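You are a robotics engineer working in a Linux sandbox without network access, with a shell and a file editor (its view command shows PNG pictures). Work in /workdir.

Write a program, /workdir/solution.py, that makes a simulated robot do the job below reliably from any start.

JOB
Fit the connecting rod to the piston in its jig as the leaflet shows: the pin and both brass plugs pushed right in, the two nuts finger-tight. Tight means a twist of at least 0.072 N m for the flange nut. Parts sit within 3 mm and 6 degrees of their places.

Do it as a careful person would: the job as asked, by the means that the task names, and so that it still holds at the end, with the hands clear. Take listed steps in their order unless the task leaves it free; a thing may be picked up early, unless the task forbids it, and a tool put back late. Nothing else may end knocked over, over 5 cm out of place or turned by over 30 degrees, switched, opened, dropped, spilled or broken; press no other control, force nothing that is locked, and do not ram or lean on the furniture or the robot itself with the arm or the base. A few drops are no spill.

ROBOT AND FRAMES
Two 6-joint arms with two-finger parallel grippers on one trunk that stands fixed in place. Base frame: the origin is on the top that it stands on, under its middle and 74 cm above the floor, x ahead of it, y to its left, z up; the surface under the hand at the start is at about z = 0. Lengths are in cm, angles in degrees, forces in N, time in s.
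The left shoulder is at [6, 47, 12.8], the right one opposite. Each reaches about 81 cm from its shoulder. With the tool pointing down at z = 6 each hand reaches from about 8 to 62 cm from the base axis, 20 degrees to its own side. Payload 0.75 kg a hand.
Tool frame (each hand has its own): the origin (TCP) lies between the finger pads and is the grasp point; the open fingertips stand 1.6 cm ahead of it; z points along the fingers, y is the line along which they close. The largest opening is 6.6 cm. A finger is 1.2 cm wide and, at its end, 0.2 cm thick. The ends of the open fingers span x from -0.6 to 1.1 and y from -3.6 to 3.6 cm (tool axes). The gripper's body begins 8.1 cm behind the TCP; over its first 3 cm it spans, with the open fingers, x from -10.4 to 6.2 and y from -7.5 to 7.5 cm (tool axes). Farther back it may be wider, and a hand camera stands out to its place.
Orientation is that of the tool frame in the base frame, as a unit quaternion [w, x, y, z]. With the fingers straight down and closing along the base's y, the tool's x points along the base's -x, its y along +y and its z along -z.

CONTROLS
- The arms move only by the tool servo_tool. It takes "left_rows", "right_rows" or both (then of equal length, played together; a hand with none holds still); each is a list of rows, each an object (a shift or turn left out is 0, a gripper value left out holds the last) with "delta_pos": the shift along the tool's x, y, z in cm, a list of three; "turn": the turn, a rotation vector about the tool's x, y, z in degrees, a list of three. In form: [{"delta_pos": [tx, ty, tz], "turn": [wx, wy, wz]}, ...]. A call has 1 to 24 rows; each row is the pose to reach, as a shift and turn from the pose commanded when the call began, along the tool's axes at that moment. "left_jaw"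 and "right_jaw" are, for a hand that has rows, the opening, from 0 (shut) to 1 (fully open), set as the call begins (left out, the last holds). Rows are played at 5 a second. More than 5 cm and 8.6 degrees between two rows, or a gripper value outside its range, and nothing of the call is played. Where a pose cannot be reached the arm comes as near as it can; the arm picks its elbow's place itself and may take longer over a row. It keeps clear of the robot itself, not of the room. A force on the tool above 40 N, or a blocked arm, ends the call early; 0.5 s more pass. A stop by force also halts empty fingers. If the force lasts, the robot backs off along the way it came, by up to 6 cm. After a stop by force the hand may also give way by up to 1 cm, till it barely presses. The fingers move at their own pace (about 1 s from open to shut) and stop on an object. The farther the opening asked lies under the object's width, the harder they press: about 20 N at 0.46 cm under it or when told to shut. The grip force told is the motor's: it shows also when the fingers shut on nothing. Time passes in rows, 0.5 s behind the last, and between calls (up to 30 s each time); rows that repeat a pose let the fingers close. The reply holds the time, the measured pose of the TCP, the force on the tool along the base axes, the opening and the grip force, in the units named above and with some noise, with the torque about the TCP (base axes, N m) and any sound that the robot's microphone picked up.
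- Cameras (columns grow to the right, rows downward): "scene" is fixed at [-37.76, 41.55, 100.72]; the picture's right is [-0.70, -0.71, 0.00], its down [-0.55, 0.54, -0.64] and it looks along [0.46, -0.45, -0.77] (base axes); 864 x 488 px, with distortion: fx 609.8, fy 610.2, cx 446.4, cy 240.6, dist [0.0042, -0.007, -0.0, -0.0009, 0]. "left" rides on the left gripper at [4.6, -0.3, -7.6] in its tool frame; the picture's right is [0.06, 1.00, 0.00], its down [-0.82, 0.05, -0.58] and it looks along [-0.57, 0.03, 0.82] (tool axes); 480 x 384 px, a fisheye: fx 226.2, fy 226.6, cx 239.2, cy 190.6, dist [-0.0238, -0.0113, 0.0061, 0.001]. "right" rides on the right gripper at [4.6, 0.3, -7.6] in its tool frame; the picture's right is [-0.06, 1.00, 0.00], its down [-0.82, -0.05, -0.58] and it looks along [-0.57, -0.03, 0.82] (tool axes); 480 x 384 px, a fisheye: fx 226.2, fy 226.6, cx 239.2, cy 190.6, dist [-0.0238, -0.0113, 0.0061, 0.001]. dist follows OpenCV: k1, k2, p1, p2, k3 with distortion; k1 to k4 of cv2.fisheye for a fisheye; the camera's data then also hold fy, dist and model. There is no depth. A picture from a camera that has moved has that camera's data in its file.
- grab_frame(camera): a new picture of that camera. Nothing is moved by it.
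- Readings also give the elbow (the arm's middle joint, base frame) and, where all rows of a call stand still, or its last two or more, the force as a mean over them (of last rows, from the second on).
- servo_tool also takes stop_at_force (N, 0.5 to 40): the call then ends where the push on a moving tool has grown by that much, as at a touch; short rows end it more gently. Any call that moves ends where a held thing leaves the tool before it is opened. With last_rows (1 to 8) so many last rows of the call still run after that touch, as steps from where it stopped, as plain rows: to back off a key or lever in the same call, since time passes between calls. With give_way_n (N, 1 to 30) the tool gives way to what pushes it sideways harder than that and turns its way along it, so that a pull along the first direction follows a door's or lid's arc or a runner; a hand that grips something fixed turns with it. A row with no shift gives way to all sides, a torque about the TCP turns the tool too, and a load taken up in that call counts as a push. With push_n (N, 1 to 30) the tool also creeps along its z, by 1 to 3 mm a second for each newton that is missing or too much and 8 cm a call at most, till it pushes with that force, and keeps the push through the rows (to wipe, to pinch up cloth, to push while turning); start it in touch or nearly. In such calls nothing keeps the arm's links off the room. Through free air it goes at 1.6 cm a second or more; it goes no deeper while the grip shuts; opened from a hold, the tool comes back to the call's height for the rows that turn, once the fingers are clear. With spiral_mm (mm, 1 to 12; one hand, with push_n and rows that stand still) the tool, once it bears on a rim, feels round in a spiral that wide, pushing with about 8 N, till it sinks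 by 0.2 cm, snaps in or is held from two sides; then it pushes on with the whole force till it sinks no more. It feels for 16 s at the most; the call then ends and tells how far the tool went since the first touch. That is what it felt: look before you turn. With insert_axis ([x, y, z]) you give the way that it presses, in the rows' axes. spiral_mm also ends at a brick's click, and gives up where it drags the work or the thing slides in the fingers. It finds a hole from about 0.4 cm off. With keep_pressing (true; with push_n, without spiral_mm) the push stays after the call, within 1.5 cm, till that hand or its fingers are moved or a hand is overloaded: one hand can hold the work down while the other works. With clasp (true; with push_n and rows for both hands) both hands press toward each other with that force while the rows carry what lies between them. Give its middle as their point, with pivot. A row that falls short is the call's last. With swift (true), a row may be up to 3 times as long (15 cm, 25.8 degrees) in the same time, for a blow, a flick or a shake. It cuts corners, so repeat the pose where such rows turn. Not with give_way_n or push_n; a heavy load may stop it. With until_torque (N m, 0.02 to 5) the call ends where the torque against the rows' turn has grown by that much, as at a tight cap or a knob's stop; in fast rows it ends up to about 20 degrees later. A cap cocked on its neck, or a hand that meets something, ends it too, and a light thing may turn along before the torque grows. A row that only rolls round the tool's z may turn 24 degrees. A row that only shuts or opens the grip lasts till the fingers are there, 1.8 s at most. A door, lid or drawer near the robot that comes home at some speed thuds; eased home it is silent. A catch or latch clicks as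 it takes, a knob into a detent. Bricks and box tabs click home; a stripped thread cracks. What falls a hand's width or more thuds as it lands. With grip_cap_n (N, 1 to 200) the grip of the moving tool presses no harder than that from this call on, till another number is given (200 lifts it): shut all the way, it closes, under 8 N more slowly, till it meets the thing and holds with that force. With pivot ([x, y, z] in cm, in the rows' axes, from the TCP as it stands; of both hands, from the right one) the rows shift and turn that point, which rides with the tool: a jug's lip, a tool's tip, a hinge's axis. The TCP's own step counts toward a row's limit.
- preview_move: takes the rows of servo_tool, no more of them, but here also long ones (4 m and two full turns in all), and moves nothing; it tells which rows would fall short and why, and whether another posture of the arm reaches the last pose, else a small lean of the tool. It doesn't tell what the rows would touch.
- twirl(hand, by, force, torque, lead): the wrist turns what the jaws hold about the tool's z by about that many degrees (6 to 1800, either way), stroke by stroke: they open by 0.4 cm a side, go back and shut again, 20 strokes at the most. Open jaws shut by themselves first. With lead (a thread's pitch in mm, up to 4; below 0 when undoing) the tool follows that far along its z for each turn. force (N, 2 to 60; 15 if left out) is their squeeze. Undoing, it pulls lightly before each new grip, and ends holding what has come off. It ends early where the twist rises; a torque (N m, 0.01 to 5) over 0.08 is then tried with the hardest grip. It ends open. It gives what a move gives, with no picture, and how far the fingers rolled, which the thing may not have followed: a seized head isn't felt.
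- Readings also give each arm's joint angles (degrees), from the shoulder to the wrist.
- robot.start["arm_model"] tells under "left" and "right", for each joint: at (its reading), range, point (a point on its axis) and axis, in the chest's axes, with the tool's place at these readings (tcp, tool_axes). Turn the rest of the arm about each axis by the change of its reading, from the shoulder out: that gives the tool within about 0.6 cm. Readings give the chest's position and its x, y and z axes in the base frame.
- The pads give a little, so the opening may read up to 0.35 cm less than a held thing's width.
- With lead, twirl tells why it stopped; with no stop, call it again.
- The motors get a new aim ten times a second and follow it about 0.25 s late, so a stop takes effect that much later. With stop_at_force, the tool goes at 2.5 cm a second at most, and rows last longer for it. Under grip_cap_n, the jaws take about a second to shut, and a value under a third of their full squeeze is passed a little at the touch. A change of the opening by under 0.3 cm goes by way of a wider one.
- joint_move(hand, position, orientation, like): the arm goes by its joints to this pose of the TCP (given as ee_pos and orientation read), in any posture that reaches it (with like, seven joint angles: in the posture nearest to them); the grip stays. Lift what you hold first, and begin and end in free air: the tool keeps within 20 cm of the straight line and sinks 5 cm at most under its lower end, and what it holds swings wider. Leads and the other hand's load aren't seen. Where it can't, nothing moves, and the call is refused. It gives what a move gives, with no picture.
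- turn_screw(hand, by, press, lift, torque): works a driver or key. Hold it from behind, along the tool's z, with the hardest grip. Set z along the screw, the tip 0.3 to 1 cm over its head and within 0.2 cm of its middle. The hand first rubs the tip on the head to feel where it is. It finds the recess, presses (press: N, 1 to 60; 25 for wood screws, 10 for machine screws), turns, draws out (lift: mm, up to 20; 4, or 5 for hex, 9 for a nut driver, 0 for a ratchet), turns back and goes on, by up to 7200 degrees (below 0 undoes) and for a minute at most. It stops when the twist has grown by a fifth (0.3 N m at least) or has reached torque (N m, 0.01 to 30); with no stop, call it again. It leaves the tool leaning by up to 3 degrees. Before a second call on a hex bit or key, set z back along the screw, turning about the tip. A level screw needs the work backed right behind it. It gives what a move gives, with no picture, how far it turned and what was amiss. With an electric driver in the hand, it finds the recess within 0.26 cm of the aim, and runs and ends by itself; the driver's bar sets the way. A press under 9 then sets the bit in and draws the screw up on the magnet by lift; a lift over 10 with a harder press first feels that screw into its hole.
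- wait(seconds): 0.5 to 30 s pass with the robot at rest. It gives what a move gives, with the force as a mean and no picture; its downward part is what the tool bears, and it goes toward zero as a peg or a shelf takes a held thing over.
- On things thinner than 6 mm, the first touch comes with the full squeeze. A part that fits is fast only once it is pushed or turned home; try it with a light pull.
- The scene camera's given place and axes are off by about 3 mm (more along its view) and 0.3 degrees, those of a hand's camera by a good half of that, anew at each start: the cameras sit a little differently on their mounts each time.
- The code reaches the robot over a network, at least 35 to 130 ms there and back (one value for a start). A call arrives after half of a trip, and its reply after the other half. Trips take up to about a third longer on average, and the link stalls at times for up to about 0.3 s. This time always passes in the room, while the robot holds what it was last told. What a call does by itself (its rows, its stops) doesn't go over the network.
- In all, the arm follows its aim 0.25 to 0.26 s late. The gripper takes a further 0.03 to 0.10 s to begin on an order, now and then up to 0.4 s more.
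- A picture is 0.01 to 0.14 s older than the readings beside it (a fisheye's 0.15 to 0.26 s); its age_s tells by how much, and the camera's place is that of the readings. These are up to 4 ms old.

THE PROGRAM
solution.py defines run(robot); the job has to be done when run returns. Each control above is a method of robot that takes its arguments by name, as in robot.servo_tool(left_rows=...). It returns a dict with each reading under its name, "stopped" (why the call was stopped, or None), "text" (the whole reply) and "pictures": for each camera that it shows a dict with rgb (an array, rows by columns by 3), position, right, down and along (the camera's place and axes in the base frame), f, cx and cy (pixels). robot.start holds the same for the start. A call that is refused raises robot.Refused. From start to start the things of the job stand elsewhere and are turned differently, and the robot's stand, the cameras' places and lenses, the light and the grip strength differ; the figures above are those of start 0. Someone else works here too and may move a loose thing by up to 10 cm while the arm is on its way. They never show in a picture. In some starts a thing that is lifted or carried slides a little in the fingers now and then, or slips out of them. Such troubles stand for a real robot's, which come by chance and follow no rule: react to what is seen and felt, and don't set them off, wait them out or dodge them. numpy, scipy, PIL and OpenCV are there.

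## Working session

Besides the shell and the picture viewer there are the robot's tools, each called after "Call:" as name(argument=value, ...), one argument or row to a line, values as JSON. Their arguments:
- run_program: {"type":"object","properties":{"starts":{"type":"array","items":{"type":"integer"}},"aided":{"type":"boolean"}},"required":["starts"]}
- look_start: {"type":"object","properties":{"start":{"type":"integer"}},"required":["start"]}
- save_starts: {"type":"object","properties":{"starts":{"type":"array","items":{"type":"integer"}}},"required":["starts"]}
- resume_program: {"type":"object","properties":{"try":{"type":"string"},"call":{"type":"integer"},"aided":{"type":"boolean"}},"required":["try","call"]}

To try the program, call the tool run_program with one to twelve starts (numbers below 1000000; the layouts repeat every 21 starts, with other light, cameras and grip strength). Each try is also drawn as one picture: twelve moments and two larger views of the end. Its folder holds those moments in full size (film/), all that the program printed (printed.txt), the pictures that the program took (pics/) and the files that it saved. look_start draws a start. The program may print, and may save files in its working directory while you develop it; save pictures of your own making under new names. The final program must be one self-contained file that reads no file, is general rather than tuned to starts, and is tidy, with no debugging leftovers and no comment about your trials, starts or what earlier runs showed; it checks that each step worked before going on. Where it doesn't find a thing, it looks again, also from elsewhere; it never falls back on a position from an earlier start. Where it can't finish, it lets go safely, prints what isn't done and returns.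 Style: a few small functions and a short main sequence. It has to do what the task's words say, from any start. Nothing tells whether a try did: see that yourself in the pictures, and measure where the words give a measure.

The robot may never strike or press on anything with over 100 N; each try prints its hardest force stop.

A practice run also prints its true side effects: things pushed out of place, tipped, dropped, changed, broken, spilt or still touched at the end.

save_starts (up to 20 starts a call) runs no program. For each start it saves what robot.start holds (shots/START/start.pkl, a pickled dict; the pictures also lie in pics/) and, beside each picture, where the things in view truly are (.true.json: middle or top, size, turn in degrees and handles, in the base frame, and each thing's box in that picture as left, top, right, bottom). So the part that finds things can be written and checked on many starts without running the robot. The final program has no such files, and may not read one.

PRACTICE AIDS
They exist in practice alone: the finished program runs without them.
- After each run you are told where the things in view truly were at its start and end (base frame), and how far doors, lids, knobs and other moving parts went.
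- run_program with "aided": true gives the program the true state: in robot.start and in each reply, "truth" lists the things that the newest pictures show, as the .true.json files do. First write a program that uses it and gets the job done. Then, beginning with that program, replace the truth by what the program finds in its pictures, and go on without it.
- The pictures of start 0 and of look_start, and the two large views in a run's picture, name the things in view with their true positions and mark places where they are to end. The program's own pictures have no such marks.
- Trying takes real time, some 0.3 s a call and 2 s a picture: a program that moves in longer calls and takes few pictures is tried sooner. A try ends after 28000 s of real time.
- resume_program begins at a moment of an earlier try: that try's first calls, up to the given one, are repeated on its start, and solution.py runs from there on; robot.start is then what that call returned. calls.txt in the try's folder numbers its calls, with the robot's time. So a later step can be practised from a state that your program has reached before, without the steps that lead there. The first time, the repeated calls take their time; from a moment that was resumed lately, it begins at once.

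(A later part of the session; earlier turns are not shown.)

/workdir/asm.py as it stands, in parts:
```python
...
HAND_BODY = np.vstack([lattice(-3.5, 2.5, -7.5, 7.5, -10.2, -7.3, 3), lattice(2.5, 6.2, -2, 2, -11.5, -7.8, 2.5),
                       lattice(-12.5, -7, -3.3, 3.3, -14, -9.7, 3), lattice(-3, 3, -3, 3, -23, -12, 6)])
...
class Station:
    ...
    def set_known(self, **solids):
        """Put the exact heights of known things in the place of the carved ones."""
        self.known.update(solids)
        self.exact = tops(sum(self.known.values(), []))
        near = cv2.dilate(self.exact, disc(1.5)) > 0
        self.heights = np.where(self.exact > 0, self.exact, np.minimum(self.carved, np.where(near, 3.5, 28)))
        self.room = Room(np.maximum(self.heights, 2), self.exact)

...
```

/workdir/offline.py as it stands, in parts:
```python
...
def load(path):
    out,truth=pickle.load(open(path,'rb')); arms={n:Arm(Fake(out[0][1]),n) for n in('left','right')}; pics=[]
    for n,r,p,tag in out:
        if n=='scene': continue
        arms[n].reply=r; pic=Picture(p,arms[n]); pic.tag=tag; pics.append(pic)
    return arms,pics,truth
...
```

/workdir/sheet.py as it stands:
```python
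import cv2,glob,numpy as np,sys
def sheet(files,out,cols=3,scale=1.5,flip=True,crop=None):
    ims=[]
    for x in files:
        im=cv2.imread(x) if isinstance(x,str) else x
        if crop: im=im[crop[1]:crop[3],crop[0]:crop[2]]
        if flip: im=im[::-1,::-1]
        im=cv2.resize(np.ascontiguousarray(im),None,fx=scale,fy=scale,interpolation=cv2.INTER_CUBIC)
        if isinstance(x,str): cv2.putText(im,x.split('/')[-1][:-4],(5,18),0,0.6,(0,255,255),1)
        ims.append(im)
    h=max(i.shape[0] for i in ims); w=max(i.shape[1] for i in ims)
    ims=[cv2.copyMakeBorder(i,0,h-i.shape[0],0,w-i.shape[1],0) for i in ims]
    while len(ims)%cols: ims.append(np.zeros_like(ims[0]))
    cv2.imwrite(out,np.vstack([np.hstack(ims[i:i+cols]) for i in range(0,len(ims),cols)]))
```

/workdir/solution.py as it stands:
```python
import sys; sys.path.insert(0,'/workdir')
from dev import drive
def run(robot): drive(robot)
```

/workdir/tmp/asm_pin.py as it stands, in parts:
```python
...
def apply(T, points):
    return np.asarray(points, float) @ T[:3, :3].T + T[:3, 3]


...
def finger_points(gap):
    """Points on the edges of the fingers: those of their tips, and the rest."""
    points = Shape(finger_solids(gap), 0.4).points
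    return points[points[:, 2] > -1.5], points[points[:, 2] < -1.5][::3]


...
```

```bash
cd /workdir && ls runs/020_start9/ && python - <<'E'
import pickle,numpy as np
d=pickle.load(open('runs/020_start9/prev.pkl','rb'))
print(type(d),len(d)); 
for x in (d[:3] if isinstance(d,list) else list(d.items())[:3]): print(str(x)[:700])
E
ls *.py; grep -n "TROUBLE\|choose\|!!" runs/029_start0/log.txt | tail -22 | cut -c1-260
```

```text
calls.txt
film
film.png
log.txt
pics
prev.pkl
printed.txt
solution.py
<class 'list'> 400
([array([[-5.98737889e-01, -8.00939762e-01,  2.90470153e-03,
         2.05334575e+01],
       [-8.00911610e-01,  5.98675842e-01, -1.13061428e-02,
        -2.74820659e+01],
       [ 7.31656468e-03, -9.09582525e-03, -9.99931865e-01,
         2.78493829e+01],
       [ 0.00000000e+00,  0.00000000e+00,  0.00000000e+00,
         1.00000000e+00]]), array([[-6.60081097e-01, -7.51186336e-01,  3.46886970e-03,
         1.91550204e+01],
       [-7.51165073e-01,  6.60007572e-01, -1.18759314e-02,
        -2.48607963e+01],
       [ 6.63155712e-03, -1.04447716e-02, -9.99923462e-01,
         2.67239705e+01],
       [ 0.00000000e+00,  0.00000000e+00,  0.00000000e+00,
         1.00000000e+00]]), array([[-7.173
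([array([[-6.91437460e-02, -9.97603123e-01,  2.67405507e-03,
         1.93381847e+01],
       [-9.97548412e-01,  6.91104798e-02, -1.09958162e-02,
        -2.95617045e+01],
       [ 1.07846554e-02, -3.42779131e-03, -9.99935969e-01,
         2.80727091e+01],
       [ 0.00000000e+00,  0.00000000e+00,  0.00000000e+00,
         1.00000000e+00]]), array([[ 2.05782736e-01, -9.78592382e-01,  3.22714186e-03,
         1.71299118e+01],
       [-9.78524006e-01, -2.05806591e-01, -1.15938543e-02,
        -2.76917978e+01],
       [ 1.20098246e-02, -7.72020707e-04, -9.99927581e-01,
         2.68306996e+01],
       [ 0.00000000e+00,  0.00000000e+00,  0.00000000e+00,
         1.00000000e+00]]), array([[ 5.825
([array([[-6.80642145e-01, -7.32611798e-01,  2.49490752e-03,
         2.16496816e+01],
       [-7.32590598e-01,  6.80586171e-01, -1.06526843e-02,
        -3.17742063e+01],
       [ 6.10628261e-03, -9.07841165e-03, -9.99940146e-01,
         2.77175400e+01],
       [ 0.00000000e+00,  0.00000000e+00,  0.00000000e+00,
         1.00000000e+00]]), array([[-7.71362161e-01, -6.36390861e-01,  2.66231838e-03,
         2.13971082e+01],
       [-6.36377893e-01,  7.71301014e-01, -1.08592423e-02,
        -3.12690341e+01],
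       [ 4.85727372e-03, -1.00706492e-02, -9.99937493e-01,
         2.66072906e+01],
       [ 0.00000000e+00,  0.00000000e+00,  0.00000000e+00,
         1.00000000e+00]]), array([[-8.485
an1.py
an2.py
an3.py
an4.py
asm.py
build.py
cam.py
dev.py
ed.py
fit_finger.py
fit_jig.py
fit_parts.py
geo.py
kin.py
kv.py
lib0.py
offline.py
prep13.py
shapefit.py
sheet.py
solution.py
t1.py
t_cal.py
t_cal2.py
t_cal3.py
t_col.py
t_col2.py
t_dim.py
t_hand.py
t_hand2.py
t_hand3.py
t_hand4.py
t_jig.py
t_map.py
t_off.py
t_one.py
t_pin.py
t_pin2.py
t_pin3.py
t_pin4.py
t_plan.py
t_r.py
t_rec.py
t_rec_show.py
t_spot.py
t_two.py
v.py
930:[845 1815s] !! servo_tool ["right hand out of reach, approached as far as the arm can: row 5 (row 5: the arm would meet the robot's body; short by 0.7 cm and 1.0 degrees)"]
931:[845 1815s] TROUBLE nut the right arm was stopped: out of reach
938:[852 1835s] choose nut direct 27.68 seat 0.48 detour 17.2 None
940:[853 1841s] !! servo_tool ["right hand out of reach, approached as far as the arm can: row 14 (row 14: the arm would meet the robot's body; short by 1.7 cm and 4.0 degrees)"]
941:[853 1841s] TROUBLE nut the right arm was stopped: out of reach
945:[855 1849s] !! servo_tool ['right hand out of reach, approached as far as the arm can: row 2 (row 2: joint 6 at its end (1 is at the shoulder); short by 0.4 cm and 0.0 degrees)']
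949:[861 1870s] choose nut direct 30.22 seat 0.48 detour 19.73 None
951:[862 1873s] !! servo_tool ["right hand out of reach, approached as far as the arm can: row 3 (row 3: the arm would meet the robot's body; short by 2.4 cm and 3.0 degrees)"]
952:[862 1873s] TROUBLE nut the right arm was stopped: out of reach
959:[870 1899s] choose nut direct 30.54 seat 0.48 detour 10.97 (np.float64(10.887592674784457), 'right', array([ 35.5,  -1. ,   0. ,   0. ,   0. , 150. ]))
961:[870 1899s] TROUBLE nut the right arm finds no free way
968:[878 1927s] choose nut direct 30.51 seat 0.48 detour 20.03 None
971:[882 1942s] !! servo_tool ["right hand out of reach, approached as far as the arm can: row 4 (row 4: the arm would meet the robot's body; short by 0.8 cm and 1.0 degrees)"]
972:[882 1942s] TROUBLE nut the right arm was stopped: out of reach
979:[889 1959s] choose nut direct 46.49 seat 0.48 detour 18.23 (np.float64(18.182948075777237), 'right', array([  28.5,   -8. ,    0. ,   -0. ,   -0. , -150. ]))
985:[895 1971s] !! servo_tool ["right hand out of reach, approached as far as the arm can: row 2 (row 2: the arm would meet the robot's body; short by 0.4 cm and 0.0 degrees)"]
986:[895 1971s] TROUBLE nut the right arm was stopped: out of reach
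993:[903 1996s] choose nut direct 46.1 seat 0.48 detour 19.52 (np.float64(19.43469414389698), 'right', array([ 35.5,  -1. ,   0. ,   0. ,   0. , 150. ]))
1004:[913 2012s] TROUBLE nut the right arm finds no free way
1006:[913 2012s] TROUBLE nut the right arm finds no free way
1008:[913 2012s] TROUBLE nut the right arm finds no free way
1010:[913 2012s] TROUBLE nut the right arm finds no free way
```

```bash
cd /workdir && cat runs/020_start9/solution.py | tail -50; sed -n 925,1012p runs/029_start0/log.txt | cut -c1-200
```

```text
import sys; sys.path.insert(0,'/workdir')
from dev import *
def run(robot):
    raw=robot; robot=Log(robot); note=robot.note
    arms,kw=restore(robot,'019_start9/twirled'); cal=kw['cal']; L,R=arms; J=cal.jig; goal,G=kw['goal'],kw['G']
    t0=time.time()
    for tq in (.12,.2):
        R.reply=robot.twirl(hand='right',by=120,lead=1.25,torque=tq); note(state(R),six(inv(goal)@R.tool@inv(G)),R.joints,time.time()-t0); robot.show('flange nut','rod cap')
    R.sent=R.reading; R.move(at(z=3)@R.aim); note(state(R)); park(R); note(state(R))
    T=R.shoulder@forward([40,0,90,0,80,0]); q=Rotation.from_matrix(T[:3,:3]).as_quat()
    R.reply=robot.joint_move(hand='right',position=list(T[:3,3]),orientation=[q[3],*q[:3]]); R.sent=T; note(state(R),R.joints); note(R.reply['text'])
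    park(R); note(state(R))
    rng=np.random.default_rng(0); out=[]; t0=time.time()
    while len(out)<400 and time.time()-t0<240:
        if len(out)%4: r=rng.uniform(11,26); a=rng.uniform(-30,130); x,y=6+r*np.cos(np.radians(a)),-47+r*np.sin(np.radians(a))
        else: r=rng.uniform(7,17); a=rng.uniform(-130,10); x,y=r*np.cos(np.radians(a)),r*np.sin(np.radians(a))
        T=at(x,y,1.8)@Rz(rng.uniform(0,360))@Ry(180-rng.choice([0,20,40]))
        H=at(z=16)@T; q=R.joints_for(T); qh=R.joints_for(H)
        if q[2]>177 or abs(q[5])>165 or abs(qh[5])>165 or q[4]<10 or qh[4]>123 or abs(q[3])>150 or abs(q[5]-qh[5])>120: continue
        S=R.swing(R.aim,H); path=[S[int(i)] for i in np.linspace(0,len(S)-1,9)[1:]]+[at(z=z)@T for z in (12,8,6,4,2,0)]
        cm=[R.shoulder@forward(R.joints_for(P)) for P in path]
        rows=[six(inv(R.sent)@C) for C in cm]
        try: txt=raw.preview_move(right_rows=[{"delta_pos": list(d[:3]), "turn": list(d[3:])} for d in rows])['text']
        except raw.Refused as e: txt='REFUSED '+str(e)
        out.append((cm,txt)); pickle.dump(out,open('prev.pkl','wb'))
    note(len(out),time.time()-t0)
[838 1793s] route 40 0.0 0.0
[841 1803s] spot nut 0.65 0.43 0.34 [  19.9   -43.47    0.07   -0.07    0.02 -166.4 ]
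[841 1803s] choose nut direct 26.96 seat 0.48 detour 16.48 None
[841 1803s] route 31 135.44 3.08
[844 1813s] last look nut 0.34 [-0.07 -0.04 -0.01] [ 0.11 -0.2  -1.89] TRUE [([2.8, -18.1, 0.5], 156.0, 0), ([20.1, -43.4, 0.5], -81.0, 0)]
[845 1815s] !! servo_tool ["right hand out of reach, approached as far as the arm can: row 5 (row 5: the arm would meet the robot's body; short by 0.7 cm and 1.0 degrees)"]
[845 1815s] TROUBLE nut the right arm was stopped: out of reach
[845 1815s] look for nut [ 19.9  -43.47   0.07]
[845 1815s] views right [12.48  1.67  1.67]
[845 1815s] route 21 141.84 2.88
[847 1822s] route 11 0.0 0.0
[849 1825s] route 40 0.0 0.0
[852 1835s] spot nut 0.6 0.42 0.33 [ 19.91 -43.47   0.01   0.03   0.06 131.84]
[852 1835s] choose nut direct 27.68 seat 0.48 detour 17.2 None
[852 1835s] route 15 106.26 3.25
[853 1841s] !! servo_tool ["right hand out of reach, approached as far as the arm can: row 14 (row 14: the arm would meet the robot's body; short by 1.7 cm and 4.0 degrees)"]
[853 1841s] TROUBLE nut the right arm was stopped: out of reach
[853 1841s] look for nut [ 19.91 -43.47   0.01]
[853 1841s] views right [12.48  1.67  1.67]
[853 1841s] route 28 87.77 2.72
[855 1849s] !! servo_tool ['right hand out of reach, approached as far as the arm can: row 2 (row 2: joint 6 at its end (1 is at the shoulder); short by 0.4 cm and 0.0 degrees)']
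[855 1849s] route 45 0.0 0.0
[858 1860s] route 40 0.0 0.0
[861 1870s] spot nut 0.54 0.4 0.29 [  19.89  -43.51    0.      0.01   -0.01 -167.99]
[861 1870s] choose nut direct 30.22 seat 0.48 detour 19.73 None
[861 1870s] route 3 65.44 3.89
[862 1873s] !! servo_tool ["right hand out of reach, approached as far as the arm can: row 3 (row 3: the arm would meet the robot's body; short by 2.4 cm and 3.0 degrees)"]
[862 1873s] TROUBLE nut the right arm was stopped: out of reach
[862 1873s] look for nut [ 19.89 -43.51   0.  ]
[862 1873s] views right [14.06  1.67  1.67]
[862 1873s] route 44 72.13 2.47
[865 1886s] route 9 0.0 0.0
[867 1889s] route 40 0.0 0.0
[870 1899s] spot nut 0.6 0.42 0.33 [  19.9   -43.48    0.03   -0.02    0.03 -171.73]
[870 1899s] choose nut direct 30.54 seat 0.48 detour 10.97 (np.float64(10.887592674784457), 'right', array([ 35.5,  -1. ,   0. ,   0. ,   0. , 150. ]))
[870 1899s] route 43 275.86 2.95
[870 1899s] TROUBLE nut the right arm finds no free way
[870 1899s] look for nut [ 19.9  -43.48   0.03]
[870 1899s] views right [14.06  1.67  1.67]
[870 1899s] route 40 0.0 0.0
[873 1914s] route 9 0.0 0.0
[875 1916s] route 40 0.0 0.0
[878 1927s] spot nut 0.57 0.42 0.33 [  19.9   -43.46    0.04   -0.01    0.07 -172.12]
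[878 1927s] choose nut direct 30.51 seat 0.48 detour 20.03 None
[878 1927s] route 44 139.75 3.53
[881 1941s] last look nut 0.32 [-0.04 -0.04 -0.01] [0.43 0.12 0.32] TRUE [([2.8, -18.1, 0.5], 156.0, 0), ([20.1, -43.4, 0.5], -81.0, 0)]
[882 1942s] !! servo_tool ["right hand out of reach, approached as far as the arm can: row 4 (row 4: the arm would meet the robot's body; short by 0.8 cm and 1.0 degrees)"]
[882 1942s] TROUBLE nut the right arm was stopped: out of reach
[882 1942s] look for nut [ 19.9  -43.46   0.04]
[882 1942s] views right [14.06  1.67  1.67]
[882 1942s] route 5 69.8 3.27
[884 1946s] route 6 0.0 0.0
[886 1949s] route 40 0.0 0.0
[889 1959s] spot nut 0.61 0.41 0.32 [ 19.91 -43.47  -0.02  -0.01  -0.01 131.9 ]
[889 1959s] choose nut direct 46.49 seat 0.48 detour 18.23 (np.float64(18.182948075777237), 'right', array([  28.5,   -8. ,    0. ,   -0. ,   -0. , -150. ]))
[889 1959s] route 3 22.15 0.98
[891 1964s] last look nut 0.37 [-0.07 -0.12 -0.  ] [-0.08 -0.18 -1.42] TRUE [([2.8, -18.1, 0.5], 156.0, 0), ([20.1, -43.4, 0.5], -81.0, 0)]
[892 1966s] settle [-0.   -0.13  0.02] [-0.07 -0.28  0.5 ]
[893 1968s] settle [-0.02 -0.02  0.09] [-0.01  0.13 -0.03]
[894 1970s] advance 0.55 [-0.08 -0.1  -1.6 ] [-0.7, 0.7, 1.1]
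[895 1971s] !! servo_tool ["right hand out of reach, approached as far as the arm can: row 2 (row 2: the arm would meet the robot's body; short by 0.4 cm and 0.0 degrees)"]
[895 1971s] TROUBLE nut the right arm was stopped: out of reach
[895 1971s] look for nut [ 19.91 -43.47  -0.02]
[895 1971s] views right [14.06  1.67  1.67]
[895 1971s] route 45 78.79 1.42
[898 1983s] route 6 0.0 0.0
[900 1986s] route 40 0.0 0.0
[903 1996s] spot nut 0.55 0.41 0.32 [  19.94  -43.44   -0.01    0.      0.07 -168.84]
[903 1996s] choose nut direct 46.1 seat 0.48 detour 19.52 (np.float64(19.43469414389698), 'right', array([ 35.5,  -1. ,   0. ,   0. ,   0. , 150. ]))
[903 1996s] route 4 21.91 0.3
[905 2001s] last look nut 0.35 [-0.13 -0.16  0.  ] [-0.3  -0.04 -1.64] TRUE [([2.8, -18.1, 0.5], 156.0, 0), ([20.1, -43.4, 0.5], -81.0, 0)]
[906 2004s] settle [-0.04  0.08  0.04] [ 0.12 -0.09  0.44]
[907 2005s] advance 0.55 [-0.15 -0.39 -1.55] [1.3, -0.4, 1.3]
[908 2006s] advance 1.1 [-0.19 -0.31 -1.12] [0.7, -0.1, 1.6]
[909 2007s] advance 1.65 [-0.1  -0.15 -0.56] [-0.4, 1.3, 0.6]
[910 2009s] advance 2.2 [ 0.   -0.06  0.06] [0.2, 0.6, 1.0]
[911 2010s] gripped nut 1.37 [-0.06  0.01 -0.06  0.1  -0.    0.04]
[913 2012s] in hand nut 1.37 [ 0.58 -0.06 -0.07  0.44  0.58 -0.07 -0.04  0.19] True TRUE [([2.8, -18.1, 0.5], 156.0, 0), ([19.7, -43.9, 5.7], -81.0, 1)]
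[913 2012s] route 51 249.62 5.09
[913 2012s] TROUBLE nut the right arm finds no free way
[913 2012s] route 26 72.33 1.66
[913 2012s] TROUBLE nut the right arm finds no free way
[913 2012s] route 22 162.42 3.51
[913 2012s] TROUBLE nut the right arm finds no free way
[913 2012s] route 38 124.32 1.06
[913 2012s] TROUBLE nut the right arm finds no free way
[913 2012s] route 46 166.86 1.46
[913 2012s] END
```

```bash
cd /workdir && cat > t_self.py <<'E'
from offline import *
import re
d=pickle.load(open('runs/020_start9/prev.pkl','rb'))
print(d[1][1][:1500]); 
ok=[];bad=[]
for cm,txt in d:
    if txt.startswith('REF'): continue
    rows={int(m[1]):m[2] for m in re.finditer(r'row (\d+): ([^;)]*)',txt)}
    first=min(rows) if rows else 99
    for i,T in enumerate(cm,1):
        if i<first and i>=8: ok.append(T)
        elif i==first and "robot's body" in rows[i] : bad.append(T)
print(len(ok),len(bad))
def dist(P,a,b):
    a=np.array(a,float);ax=np.subtract(b,a); t=np.clip((P-a)@ax/(ax@ax),0,1); return norm(P-a-t[:,None]*ax,axis=1).min()
fing=np.vstack(finger_points(6.6))
def feats(T): return [dist(apply(T,p),(6,-47,0),(6,-47,5.1)) for p in (HAND_BODY,fing,np.zeros((1,3)))]+[dist(apply(T,HAND_BODY),(6,-47,0),(6,-47,18))]
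A=np.array([feats(T) for T in ok if T[1,3]<-22]); B=np.array([feats(T) for T in bad if T[1,3]<-22])
print('ok smallest body',np.sort(A[:,0])[:40]); print('ok smallest fingers',np.sort(A[:,1])[:20]); print('ok smallest ext',np.sort(A[:,3])[:20])
print(B[np.argsort(-B[:,0])][:40])
E
python t_self.py
```

```text
every row is in reach
2115 139
ok smallest body [ 7.12  7.82  7.92  8.62  8.72  8.76  8.9   8.96  9.08  9.19  9.22  9.28  9.35  9.36  9.41  9.46  9.53  9.55  9.56  9.58  9.61  9.86  9.88  9.89  9.93  9.98 10.01 10.04
 10.09 10.1  10.14 10.15 10.24 10.26 10.26 10.28 10.28 10.32 10.34 10.37]
ok smallest fingers [ 8.97  8.97  9.01  9.19  9.2   9.43  9.64  9.65  9.67  9.72  9.73  9.75  9.83  9.99 10.07 10.07 10.13 10.14 10.21 10.22]
ok smallest ext [1.52 2.13 2.51 3.04 3.05 3.06 3.07 3.38 3.43 3.43 3.72 3.79 3.8  3.82 3.83 3.85 3.9  3.96 3.98 4.  ]
[[15.79 10.1  13.91  9.47]
 [14.48  9.8  13.66  6.77]
 [14.42  8.68 12.28  6.77]
 [14.06 11.08 12.41  1.92]
 [13.64  9.14 12.95  5.09]
 [13.64 10.43 12.75  5.51]
 [13.62 10.43 12.71  5.53]
 [13.61  9.41 12.33  5.81]
 [13.57 11.12 12.7   5.35]
 [13.43 10.   12.27  5.21]
 [13.33 10.02 12.1   4.69]
 [13.31 10.58 12.06  4.68]
 [12.97  7.92 11.79  3.71]
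 [12.94 10.   13.97  6.06]
 [12.86 11.07 13.65  3.52]
 [12.86  9.14 13.01  4.72]
 [12.73  8.58 12.33  6.79]
 [12.63 10.99 13.86  4.49]
 [12.62  8.81 12.25  3.96]
 [12.54 10.13 14.29  6.04]
 [12.48  8.29 12.14  5.32]
 [12.41 10.01 14.03  7.41]
 [12.35  8.27 12.12  4.93]
 [12.34 12.23 16.19  9.21]
 [12.22 10.91 14.03  1.29]
 [12.02 10.38 13.69  5.76]
 [12.01 11.89 15.14  2.53]
 [11.99 10.17 14.39  6.82]
 [11.77  8.72 12.81  4.39]
 [11.69  7.84 11.7   4.32]
 [11.63  9.78 14.07  8.09]
 [11.59  9.72 14.03  6.05]
 [11.55 10.18 14.64  9.47]
 [11.47  9.33 13.33  3.94]
 [11.47 11.87 14.89  2.78]
 [11.45  9.86 14.12  5.76]
 [11.38  9.42 12.77  2.92]
 [11.13 10.48 13.79  4.78]
 [11.13  8.21 12.29  3.43]
 [11.05  9.03 12.65  2.52]]
```

```bash
cd /workdir && ls runs/029_start0/ runs/029_start4 runs/029_start6 | grep cp | tr '\n' ' '; grep -n -B3 "no free way" runs/029_start4/log.txt | cut -c1-200 | head -40;  grep -n -B4 "no free way" runs/029_start6/log.txt | cut -c1-200 | head -40; cat tmp/p0.txt; echo; cat tmp/p1.txt
```

```text
cp0.pkl cp1.pkl cp2.pkl cp3.pkl cp4.pkl cp5.pkl cp6.pkl cp7.pkl cp0.pkl cp1.pkl cp2.pkl cp3.pkl cp4.pkl cp5.pkl cp6.pkl cp7.pkl cp8.pkl cp0.pkl cp1.pkl cp2.pkl cp3.pkl 1059-[1028 2309s] gripped nut 1.23 [-0.03 -0.11 -0.06  0.04 -0.03 -0.34]
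1060-[1030 2311s] in hand nut 1.23 [ 0.39 -0.03  0.04 -1.11  0.43 -0.36  0.55 -8.11] True TRUE [([-7.4, -21.6, 5.2], 95.0, 2), ([8.5, 5.0, 19.9], 104.0, 0)]
1061-[1030 2311s] route 27 113.22 6.08
1062:[1030 2311s] TROUBLE nut the right arm finds no free way
--
1121-[1100 2464s] gripped nut 1.55 [-0.02  0.01 -0.04 -0.11 -0.37 -0.07]
1122-[1102 2466s] in hand nut 1.55 [  0.43   0.03  -0.01   0.73   0.36  -0.12  -0.18 -11.44] True TRUE [([-7.8, -31.5, 5.6], -127.0, 93), ([8.5, 5.0, 19.9], 104.0, 0)]
1123-[1102 2466s] route 27 126.08 4.71
1124:[1102 2466s] TROUBLE nut the right arm finds no free way
1125-[1102 2466s] route 31 189.77 6.21
1126:[1102 2466s] TROUBLE nut the right arm finds no free way
1127-[1102 2466s] route 27 63.3 2.85
1128:[1102 2466s] TROUBLE nut the right arm finds no free way
293-[254 585s] spot plug 0.7 0.35 0.19 [ 12.62  12.71   0.68 -23.8    9.26 135.76]
294-[254 585s] choose plug direct 8.28 seat 0.86 detour -2.58 None
295-[254 585s] route 29 0.0 0.0
296-[256 598s] route 27 53.83 1.16
297:[256 598s] TROUBLE plug the right arm finds no free way
1 1 [(5, 0.19, 0.08, 1.4), (8, 0.17, 0.22, 0.7), (13, 0.14, 0.24, 0.7), (14, 0.14, 0.21, 0.7)] [0.1, 0.1] 19 12
7 1 [(0, 0.34, 0.27, 0.5), (1, 0.22, 0.18, 0.6), (2, 0.17, 0.27, 0.5), (3, 0.13, 0.28, 0.5)] [0.09, 0.13] 6 4
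8 1 [(0, 0.41, 0.28, 0.6), (1, 0.29, 0.28, 0.6), (2, 0.22, 0.28, 0.6), (4, 0.15, 0.28, 0.6)] [0.07, 0.09] 8 5
8 1.5 [(0, 0.38, 0.25, 0.7), (1, 0.23, 0.25, 0.6), (2, 0.21, 0.25, 0.6), (4, 0.16, 0.25, 0.6)] [0.07, 0.1] 16 10
11 1 [(0, 0.39, 0.24, 0.9), (1, 0.19, 0.25, 0.9), (2, 0.17, 0.24, 0.9), (3, 0.17, 0.25, 0.9)] [0.09, 0.1] 15 10
12 1 [(0, 0.37, 0.24, 0.1), (1, 0.22, 0.25, 0.1), (2, 0.21, 0.25, 0.1), (5, 0.13, 0.24, 0.1)] [0.08, 0.1] 6 5
14 1 [(1, 0.23, 0.28, 0.6), (4, 0.2, 0.34, 0.6), (5, 0.19, 0.33, 0.6)] [0.09, 0.12] 12 8
14 1.5 [(4, 0.23, 0.15, 0.5), (7, 0.21, 0.27, 0.6), (8, 0.2, 0.25, 0.6)] [0.12, 0.13] 24 14
3 1 [(0, 0.43, 0.33, 0.3), (1, 0.19, 0.29, 0.2), (2, 0.18, 0.33, 0.3), (8, 0.15, 0.29, 0.3), (11, 0.13, 0.22, 0.2)] [0.09, 0.09] 13 8
13 1 [(0, 0.42, 0.3, 0.7), (2, 0.22, 0.3, 0.7), (8, 0.16, 0.29, 0.7)] [0.07, 0.11] 16 9
15 1 [(0, 0.42, 0.24, 0.2), (1, 0.2, 0.17, 0.4), (2, 0.17, 0.24, 0.2)] [] 3 2
2 1 [(0, 0.55, 0.28, 0.4), (1, 0.22, 0.26, 0.4), (2, 0.19, 0.28, 0.4)] [0.07, 0.1] 7 3
1 1.5 [(13, 0.15, 0.08, 1.1), (15, 0.15, 0.14, 0.7), (16, 0.15, 0.13, 0.7)] [0.11, 0.11] 24 12

1 1 [(12, 0.2, 0.09, 1.4), (13, 0.18, 0.22, 0.7)] [0.14, 0.14] 24 15
7 1 [(0, 0.46, 0.31, 0.5), (1, 0.25, 0.21, 0.6), (2, 0.25, 0.31, 0.5), (15, 0.2, 0.31, 0.5), (18, 0.19, 0.32, 0.5)] [0.16, 0.16] 24 16
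8 1 [(0, 0.47, 0.31, 0.6), (1, 0.28, 0.31, 0.6), (2, 0.24, 0.31, 0.6), (5, 0.19, 0.3, 0.6)] [0.13, 0.13] 24 16
8 1.5 [(0, 0.41, 0.26, 0.7), (1, 0.24, 0.26, 0.6), (2, 0.22, 0.26, 0.6), (4, 0.17, 0.26, 0.6)] [0.1, 0.11] 24 14
11 1 [(0, 0.46, 0.27, 0.9), (4, 0.23, 0.28, 0.9), (8, 0.22, 0.27, 0.9), (18, 0.2, 0.28, 0.9)] [0.12, 0.12] 24 14
12 1 [(0, 0.45, 0.28, 0.1), (1, 0.29, 0.28, 0.1), (2, 0.24, 0.29, 0.1), (5, 0.18, 0.28, 0.1)] [0.12, 0.13] 24 12
14 1 [(1, 0.3, 0.35, 0.6), (3, 0.27, 0.38, 0.6), (10, 0.21, 0.38, 0.6)] [0.11, 0.13] 24 15
14 1.5 [(4, 0.24, 0.16, 0.5), (8, 0.21, 0.27, 0.6), (9, 0.21, 0.28, 0.6)] [0.12, 0.13] 24 13
```

```bash
cd /workdir && cat > t_route.py <<'E'
from offline import *
import asm
def cp(run,k):
    n,st,done=pickle.load(open(f'runs/{run}/cp{k}.pkl','rb')); st.set_known(); return st
if __name__=='__main__':
    ims=[]
    for run,k in(('029_start0',7),('029_start4',8),('029_start6',3)):
        st=cp(run,k); h=st.heights
        im=cv2.applyColorMap(np.uint8(np.sqrt(h/28)*255),cv2.COLORMAP_JET)[::-1,::-1]
        ims.append(cv2.resize(im,None,fx=1.6,fy=1.6,interpolation=cv2.INTER_NEAREST))
    cv2.imwrite('tmp/a.png',np.vstack(ims))
E
python t_route.py
```

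```text
(no output)
```

View /workdir/tmp/a.png

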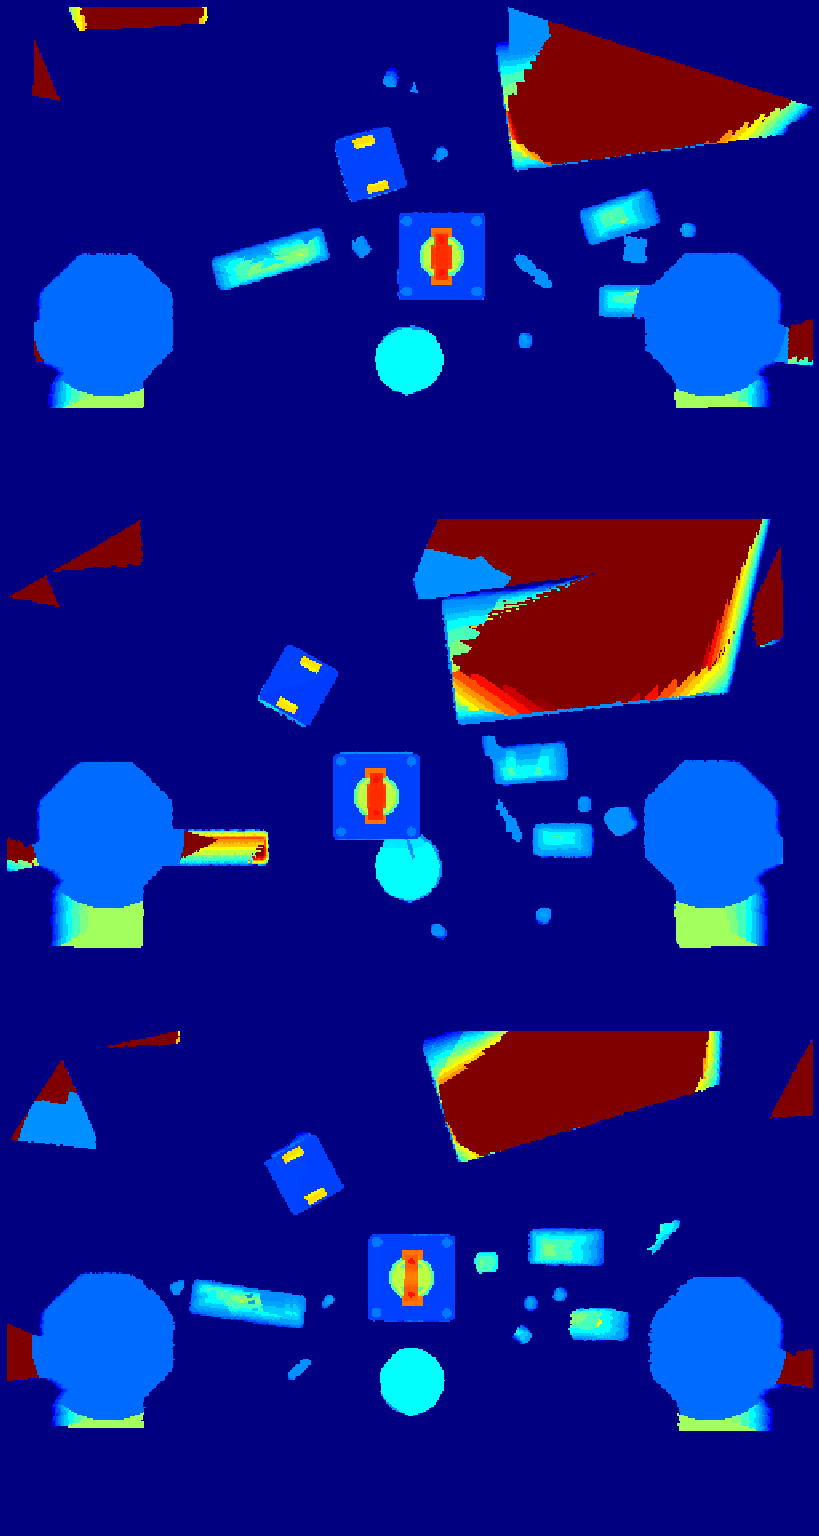

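```bash
cd /workdir && python - <<'E'
import pickle,numpy as np
T=pickle.load(open('truth.pkl','rb'))
d={}
for s in T:
    for t in T[s]: d.setdefault(t['name'],[]).append(t)
for n,l in d.items(): print(n,len(l),'maxtop',max(t['centre'][2]+t['size'][2]/2 for t in l) if 'size' in l[0] else None,{k:v for k,v in l[0].items() if k not in('name',)})
E
cat runs/029_start3/printed.txt | tail -20 | cut -c1-400
```

```text
connecting rod 20 maxtop 16.25 {'centre': [30.3, 6.0, 9.0], 'size': [1.9, 7.0, 14.5], 'yaw': -74.0, 'tilt': 0, 'foot_top_z': [1.8, 16.3], 'box': [444, 82, 481, 124]}
gudgeon pin 20 maxtop 2.3 {'centre': [2.8, 20.1, 0.8], 'size': [4.0, 1.6, 1.6], 'yaw': -11.0, 'tilt': 0, 'foot_top_z': [0.0, 1.6]}
pin plug 40 maxtop 2.2 {'centre': [9.9, 5.4, 0.7], 'size': [2.0, 1.6, 1.6], 'yaw': 93.0, 'tilt': 20, 'foot_top_z': [-0.5, 1.8]}
rod shell 20 maxtop 2.55 {'centre': [17.4, 7.5, 0.8], 'size': [1.9, 3.1, 1.5], 'yaw': 124.0, 'tilt': 0, 'foot_top_z': [0.0, 1.5], 'box': [445, 32, 459, 49]}
setting mandrel 20 maxtop 4.4 {'centre': [17.0, -35.0, 1.7], 'size': [2.8, 3.4, 3.4], 'yaw': -5.0, 'tilt': 11, 'foot_top_z': [-0.3, 3.7], 'box': [243, -27, 270, -3]}
rod cap 20 maxtop 2.2 {'centre': [13.5, -19.4, 1.1], 'size': [1.9, 7.0, 2.2], 'yaw': -42.0, 'tilt': 0, 'foot_top_z': [0.0, 2.3], 'box': [322, -45, 379, 4]}
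flange nut 40 maxtop 2.2 {'centre': [2.8, -18.1, 0.5], 'size': [1.4, 1.7, 1.0], 'yaw': 156.0, 'tilt': 0, 'foot_top_z': [0.0, 1.1]}
leaflet 13 maxtop 26.55 {'centre': [41.9, -36.0, 13.3], 'size': [42.0, 19.3, 26.5], 'yaw': -82.0, 'tilt': 0, 'foot_top_z': [0.0, 26.5], 'box': [111, 68, 427, 318]}
mandrel holder 17 maxtop 2.2 {'centre': [22.1, -32.6, 1.1], 'size': [11.2, 5.2, 2.2], 'yaw': -72.0, 'tilt': 0, 'foot_top_z': [0.0, 2.2], 'box': [230, -10, 319, 49]}
nut holder 20 maxtop 1.8 {'centre': [9.0, -34.0, 0.9], 'size': [8.4, 4.4, 1.8], 'yaw': -90.0, 'tilt': 0, 'foot_top_z': [0.0, 1.8], 'box': [226, -58, 291, -37]}
blue bench bin 7 maxtop 7.55 {'centre': [59.0, 42.0, 3.8], 'size': [20.0, 14.0, 7.5], 'yaw': -87.0, 'tilt': 0, 'foot_top_z': [0.0, 7.5], 'box': [476, 170, 487, 188]}
pin holder 19 maxtop 2.2 {'centre': [15.6, 21.7, 1.1], 'size': [17.6, 4.8, 2.2], 'yaw': -73.0, 'tilt': 0, 'foot_top_z': [0.0, 2.2]}
piston 17 maxtop 9.399999999999999 {'centre': [16.0, -5.0, 7.1], 'size': [5.8, 5.8, 4.6], 'yaw': -90.0, 'tilt': 0, 'foot_top_z': [4.8, 9.4], 'box': [404, -19, 456, 41]}
rod holder 17 maxtop 12.149999999999999 {'centre': [8.6, -23.7, 6.1], 'size': [9.0, 9.6, 12.1], 'yaw': 69.0, 'tilt': 0, 'foot_top_z': [0.0, 12.1], 'box': [114, -58, 227, 5]}
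```

View /workdir/start0/pics/000_scene.png

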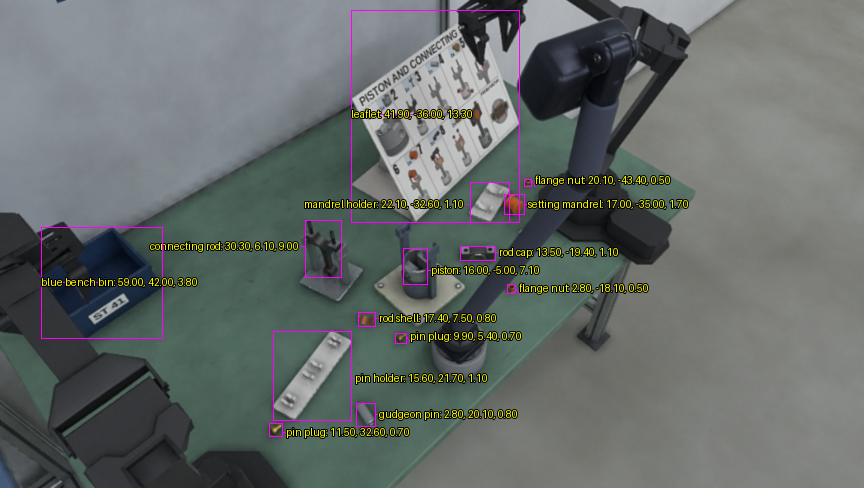

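```bash
cd /workdir && for s in 0 1 2 3 4 5 6 7 8 9; do grep -n -B3 -A14 "TROUBLE.*held thing left" runs/029_start$s/log.txt | grep -E "TROUBLE|in hand|spot|examine|last look|choose|gripped" | grep -vE "spot pin [0-9.]+ 0\.[01][0-9]? 0 " | sed -E "s/^/$s /; s/ +/ /g" | cut -c1-230; done
```

```text
3 249-[230 443s] in hand plug 1.42 [ 0.46 0. 0.06 2.04 0.47 -0.16 0.5 7.27] True TRUE [([1.7, 18.2, 5.4], 107.0, 21), ([16.0, 1.6, 7.2], 90.0, 15)]
3 252:[231 447s] TROUBLE plug the left arm was stopped: stopped in row 11 (left hand): the held thing left the tool; the commanded pose is now the measured one
3 258-[240 468s] spot plug 0.68 0.4 0.23 [ 5.68 14.84 0.67 6.61 19.04 -37.87]
3 259-[240 468s] choose plug direct inf seat 0.52 detour 0.01 (np.float64(0.0013434301931901512), 'left', array([ 35.5 , -1. , 0.68, 166.49, 44.61, -29.36]))
3 261-[242 474s] last look plug 0.38 [-0.02 0.01 -0.01] [-0.02 -0.02 -1.25] TRUE [([5.8, 14.7, 0.7], 140.0, 38), ([16.0, 1.6, 7.2], 90.0, 15)]
4 284-[206 549s] gripped pin 1.49 [-0.07 0.07 -0. -0.34 0.22 0.17]
4 286:[207 551s] TROUBLE pin the left arm was stopped: stopped in row 6 (left hand): the held thing left the tool; the commanded pose is now the measured one
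4 292-[216 574s] spot pin 0.38 0.24 0 [ -5.62 29.09 0.81 0.03 0.08 -55.19]
4 294-[216 574s] spot pin 0.17 0.24 0 [ -5.62 29.09 0.81 0.09 -0.03 124.71]
4 537-[442 1092s] in hand plug 1.46 [ 0.26 -0.03 0.01 0.61 0.38 -0.14 0.44 6.4 ] False TRUE [([-2.7, 35.3, 5.8], -113.0, 18)]
4 540:[443 1096s] TROUBLE plug the left arm was stopped: stopped in row 17 (left hand): the held thing left the tool; the commanded pose is now the measured one
4 552-[461 1146s] spot plug 0.61 0.3 0.38 [ 10.59 -27.3 0.95 76.06 -64.6 76.1 ]
4 553-[461 1146s] spot plug 0.34 0.29 0.38 [ 10.61 -27.29 0.94 46.7 -80.93 46.76]
4 859-[787 1788s] in hand rod cap 1.85 [ 0.53 -0.05 0.09 -0.94 0.53 -0.06 0.1 -1.16] True TRUE [([7.3, -16.1, 5.5], -65.0, 2)]
4 862:[790 1799s] TROUBLE rod cap the right arm was stopped: stopped in row 3 (right hand): the held thing left the tool; the commanded pose is now the measured one
4 868-[799 1822s] spot rod cap 0.47 0.38 0 [ 24.64 5.87 0.04 0.09 -0.12 -119.9 ]
4 869-[799 1822s] choose rod cap direct 0.0 seat 0.0 detour -10.0 None
4 873-[803 1838s] last look rod cap 0.42 [ 0.07 0.03 -0.04] [ 0.01 -0.03 -0.38] TRUE [([24.1, 5.6, 1.1], 60.0, 0)]
4 924-[862 1961s] in hand nut 1.24 [ 0.37 -0.03 0.08 -1.42 0.4 -0.1 0.17 -4.25] True TRUE [([-7.7, -21.0, 0.5], 96.0, 0), ([9.6, -28.3, 5.5], -90.0, 1)]
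4 927:[863 1965s] TROUBLE nut the right arm was stopped: stopped in row 14 (right hand): the held thing left the tool; the commanded pose is now the measured one
4 933-[872 1989s] spot nut 0.62 0.38 0.31 [ 22.62 -6.05 0.13 0.03 -0.02 -104.3 ]
4 934-[872 1989s] choose nut direct 41.83 seat 0.06 detour 2.5 (np.float64(2.5037304033015872), 'left', array([ 32. , 2.5, 0. , -0. , -0. , -150. ]))
4 940-[880 2022s] last look nut 0.31 [ 0.15 0.23 -0. ] [-0.35 -0.2 -1.58] TRUE [([-7.7, -21.0, 0.5], 96.0, 0), ([22.1, -6.3, 0.5], 162.0, 0)]
4 1062-[1030 2311s] TROUBLE nut the right arm finds no free way
4 1065:[1031 2315s] TROUBLE nut the right arm was stopped: stopped in row 12 (right hand): the held thing left the tool; the commanded pose is now the measured one
6 629-[582 1233s] in hand plug 1.44 [ 0.52 -0.01 0.03 -1.86 0.53 -0.1 0.17 -2.53] True TRUE [([10.8, -3.6, 5.6], -165.0, 157), ([16.1, 2.2, 7.2], 86.0, 13)]
6 632:[583 1237s] TROUBLE plug the right arm was stopped: stopped in row 14 (right hand): the held thing left the tool; the commanded pose is now the measured one
6 638-[591 1255s] spot plug 0.67 0.37 0.22 [ 10.39 -12.55 0.74 -6.63 19.17 37.78]
6 639-[591 1255s] choose plug direct 2.5 seat 2.5 detour -10.0 None
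6 641-[593 1264s] last look plug 0.34 [-0. 0.03 -0.01] [ 0.31 -0.41 -0.46] TRUE [([10.3, -12.2, 0.7], -142.0, 114), ([16.1, 2.2, 7.2], 86.0, 13)]
```

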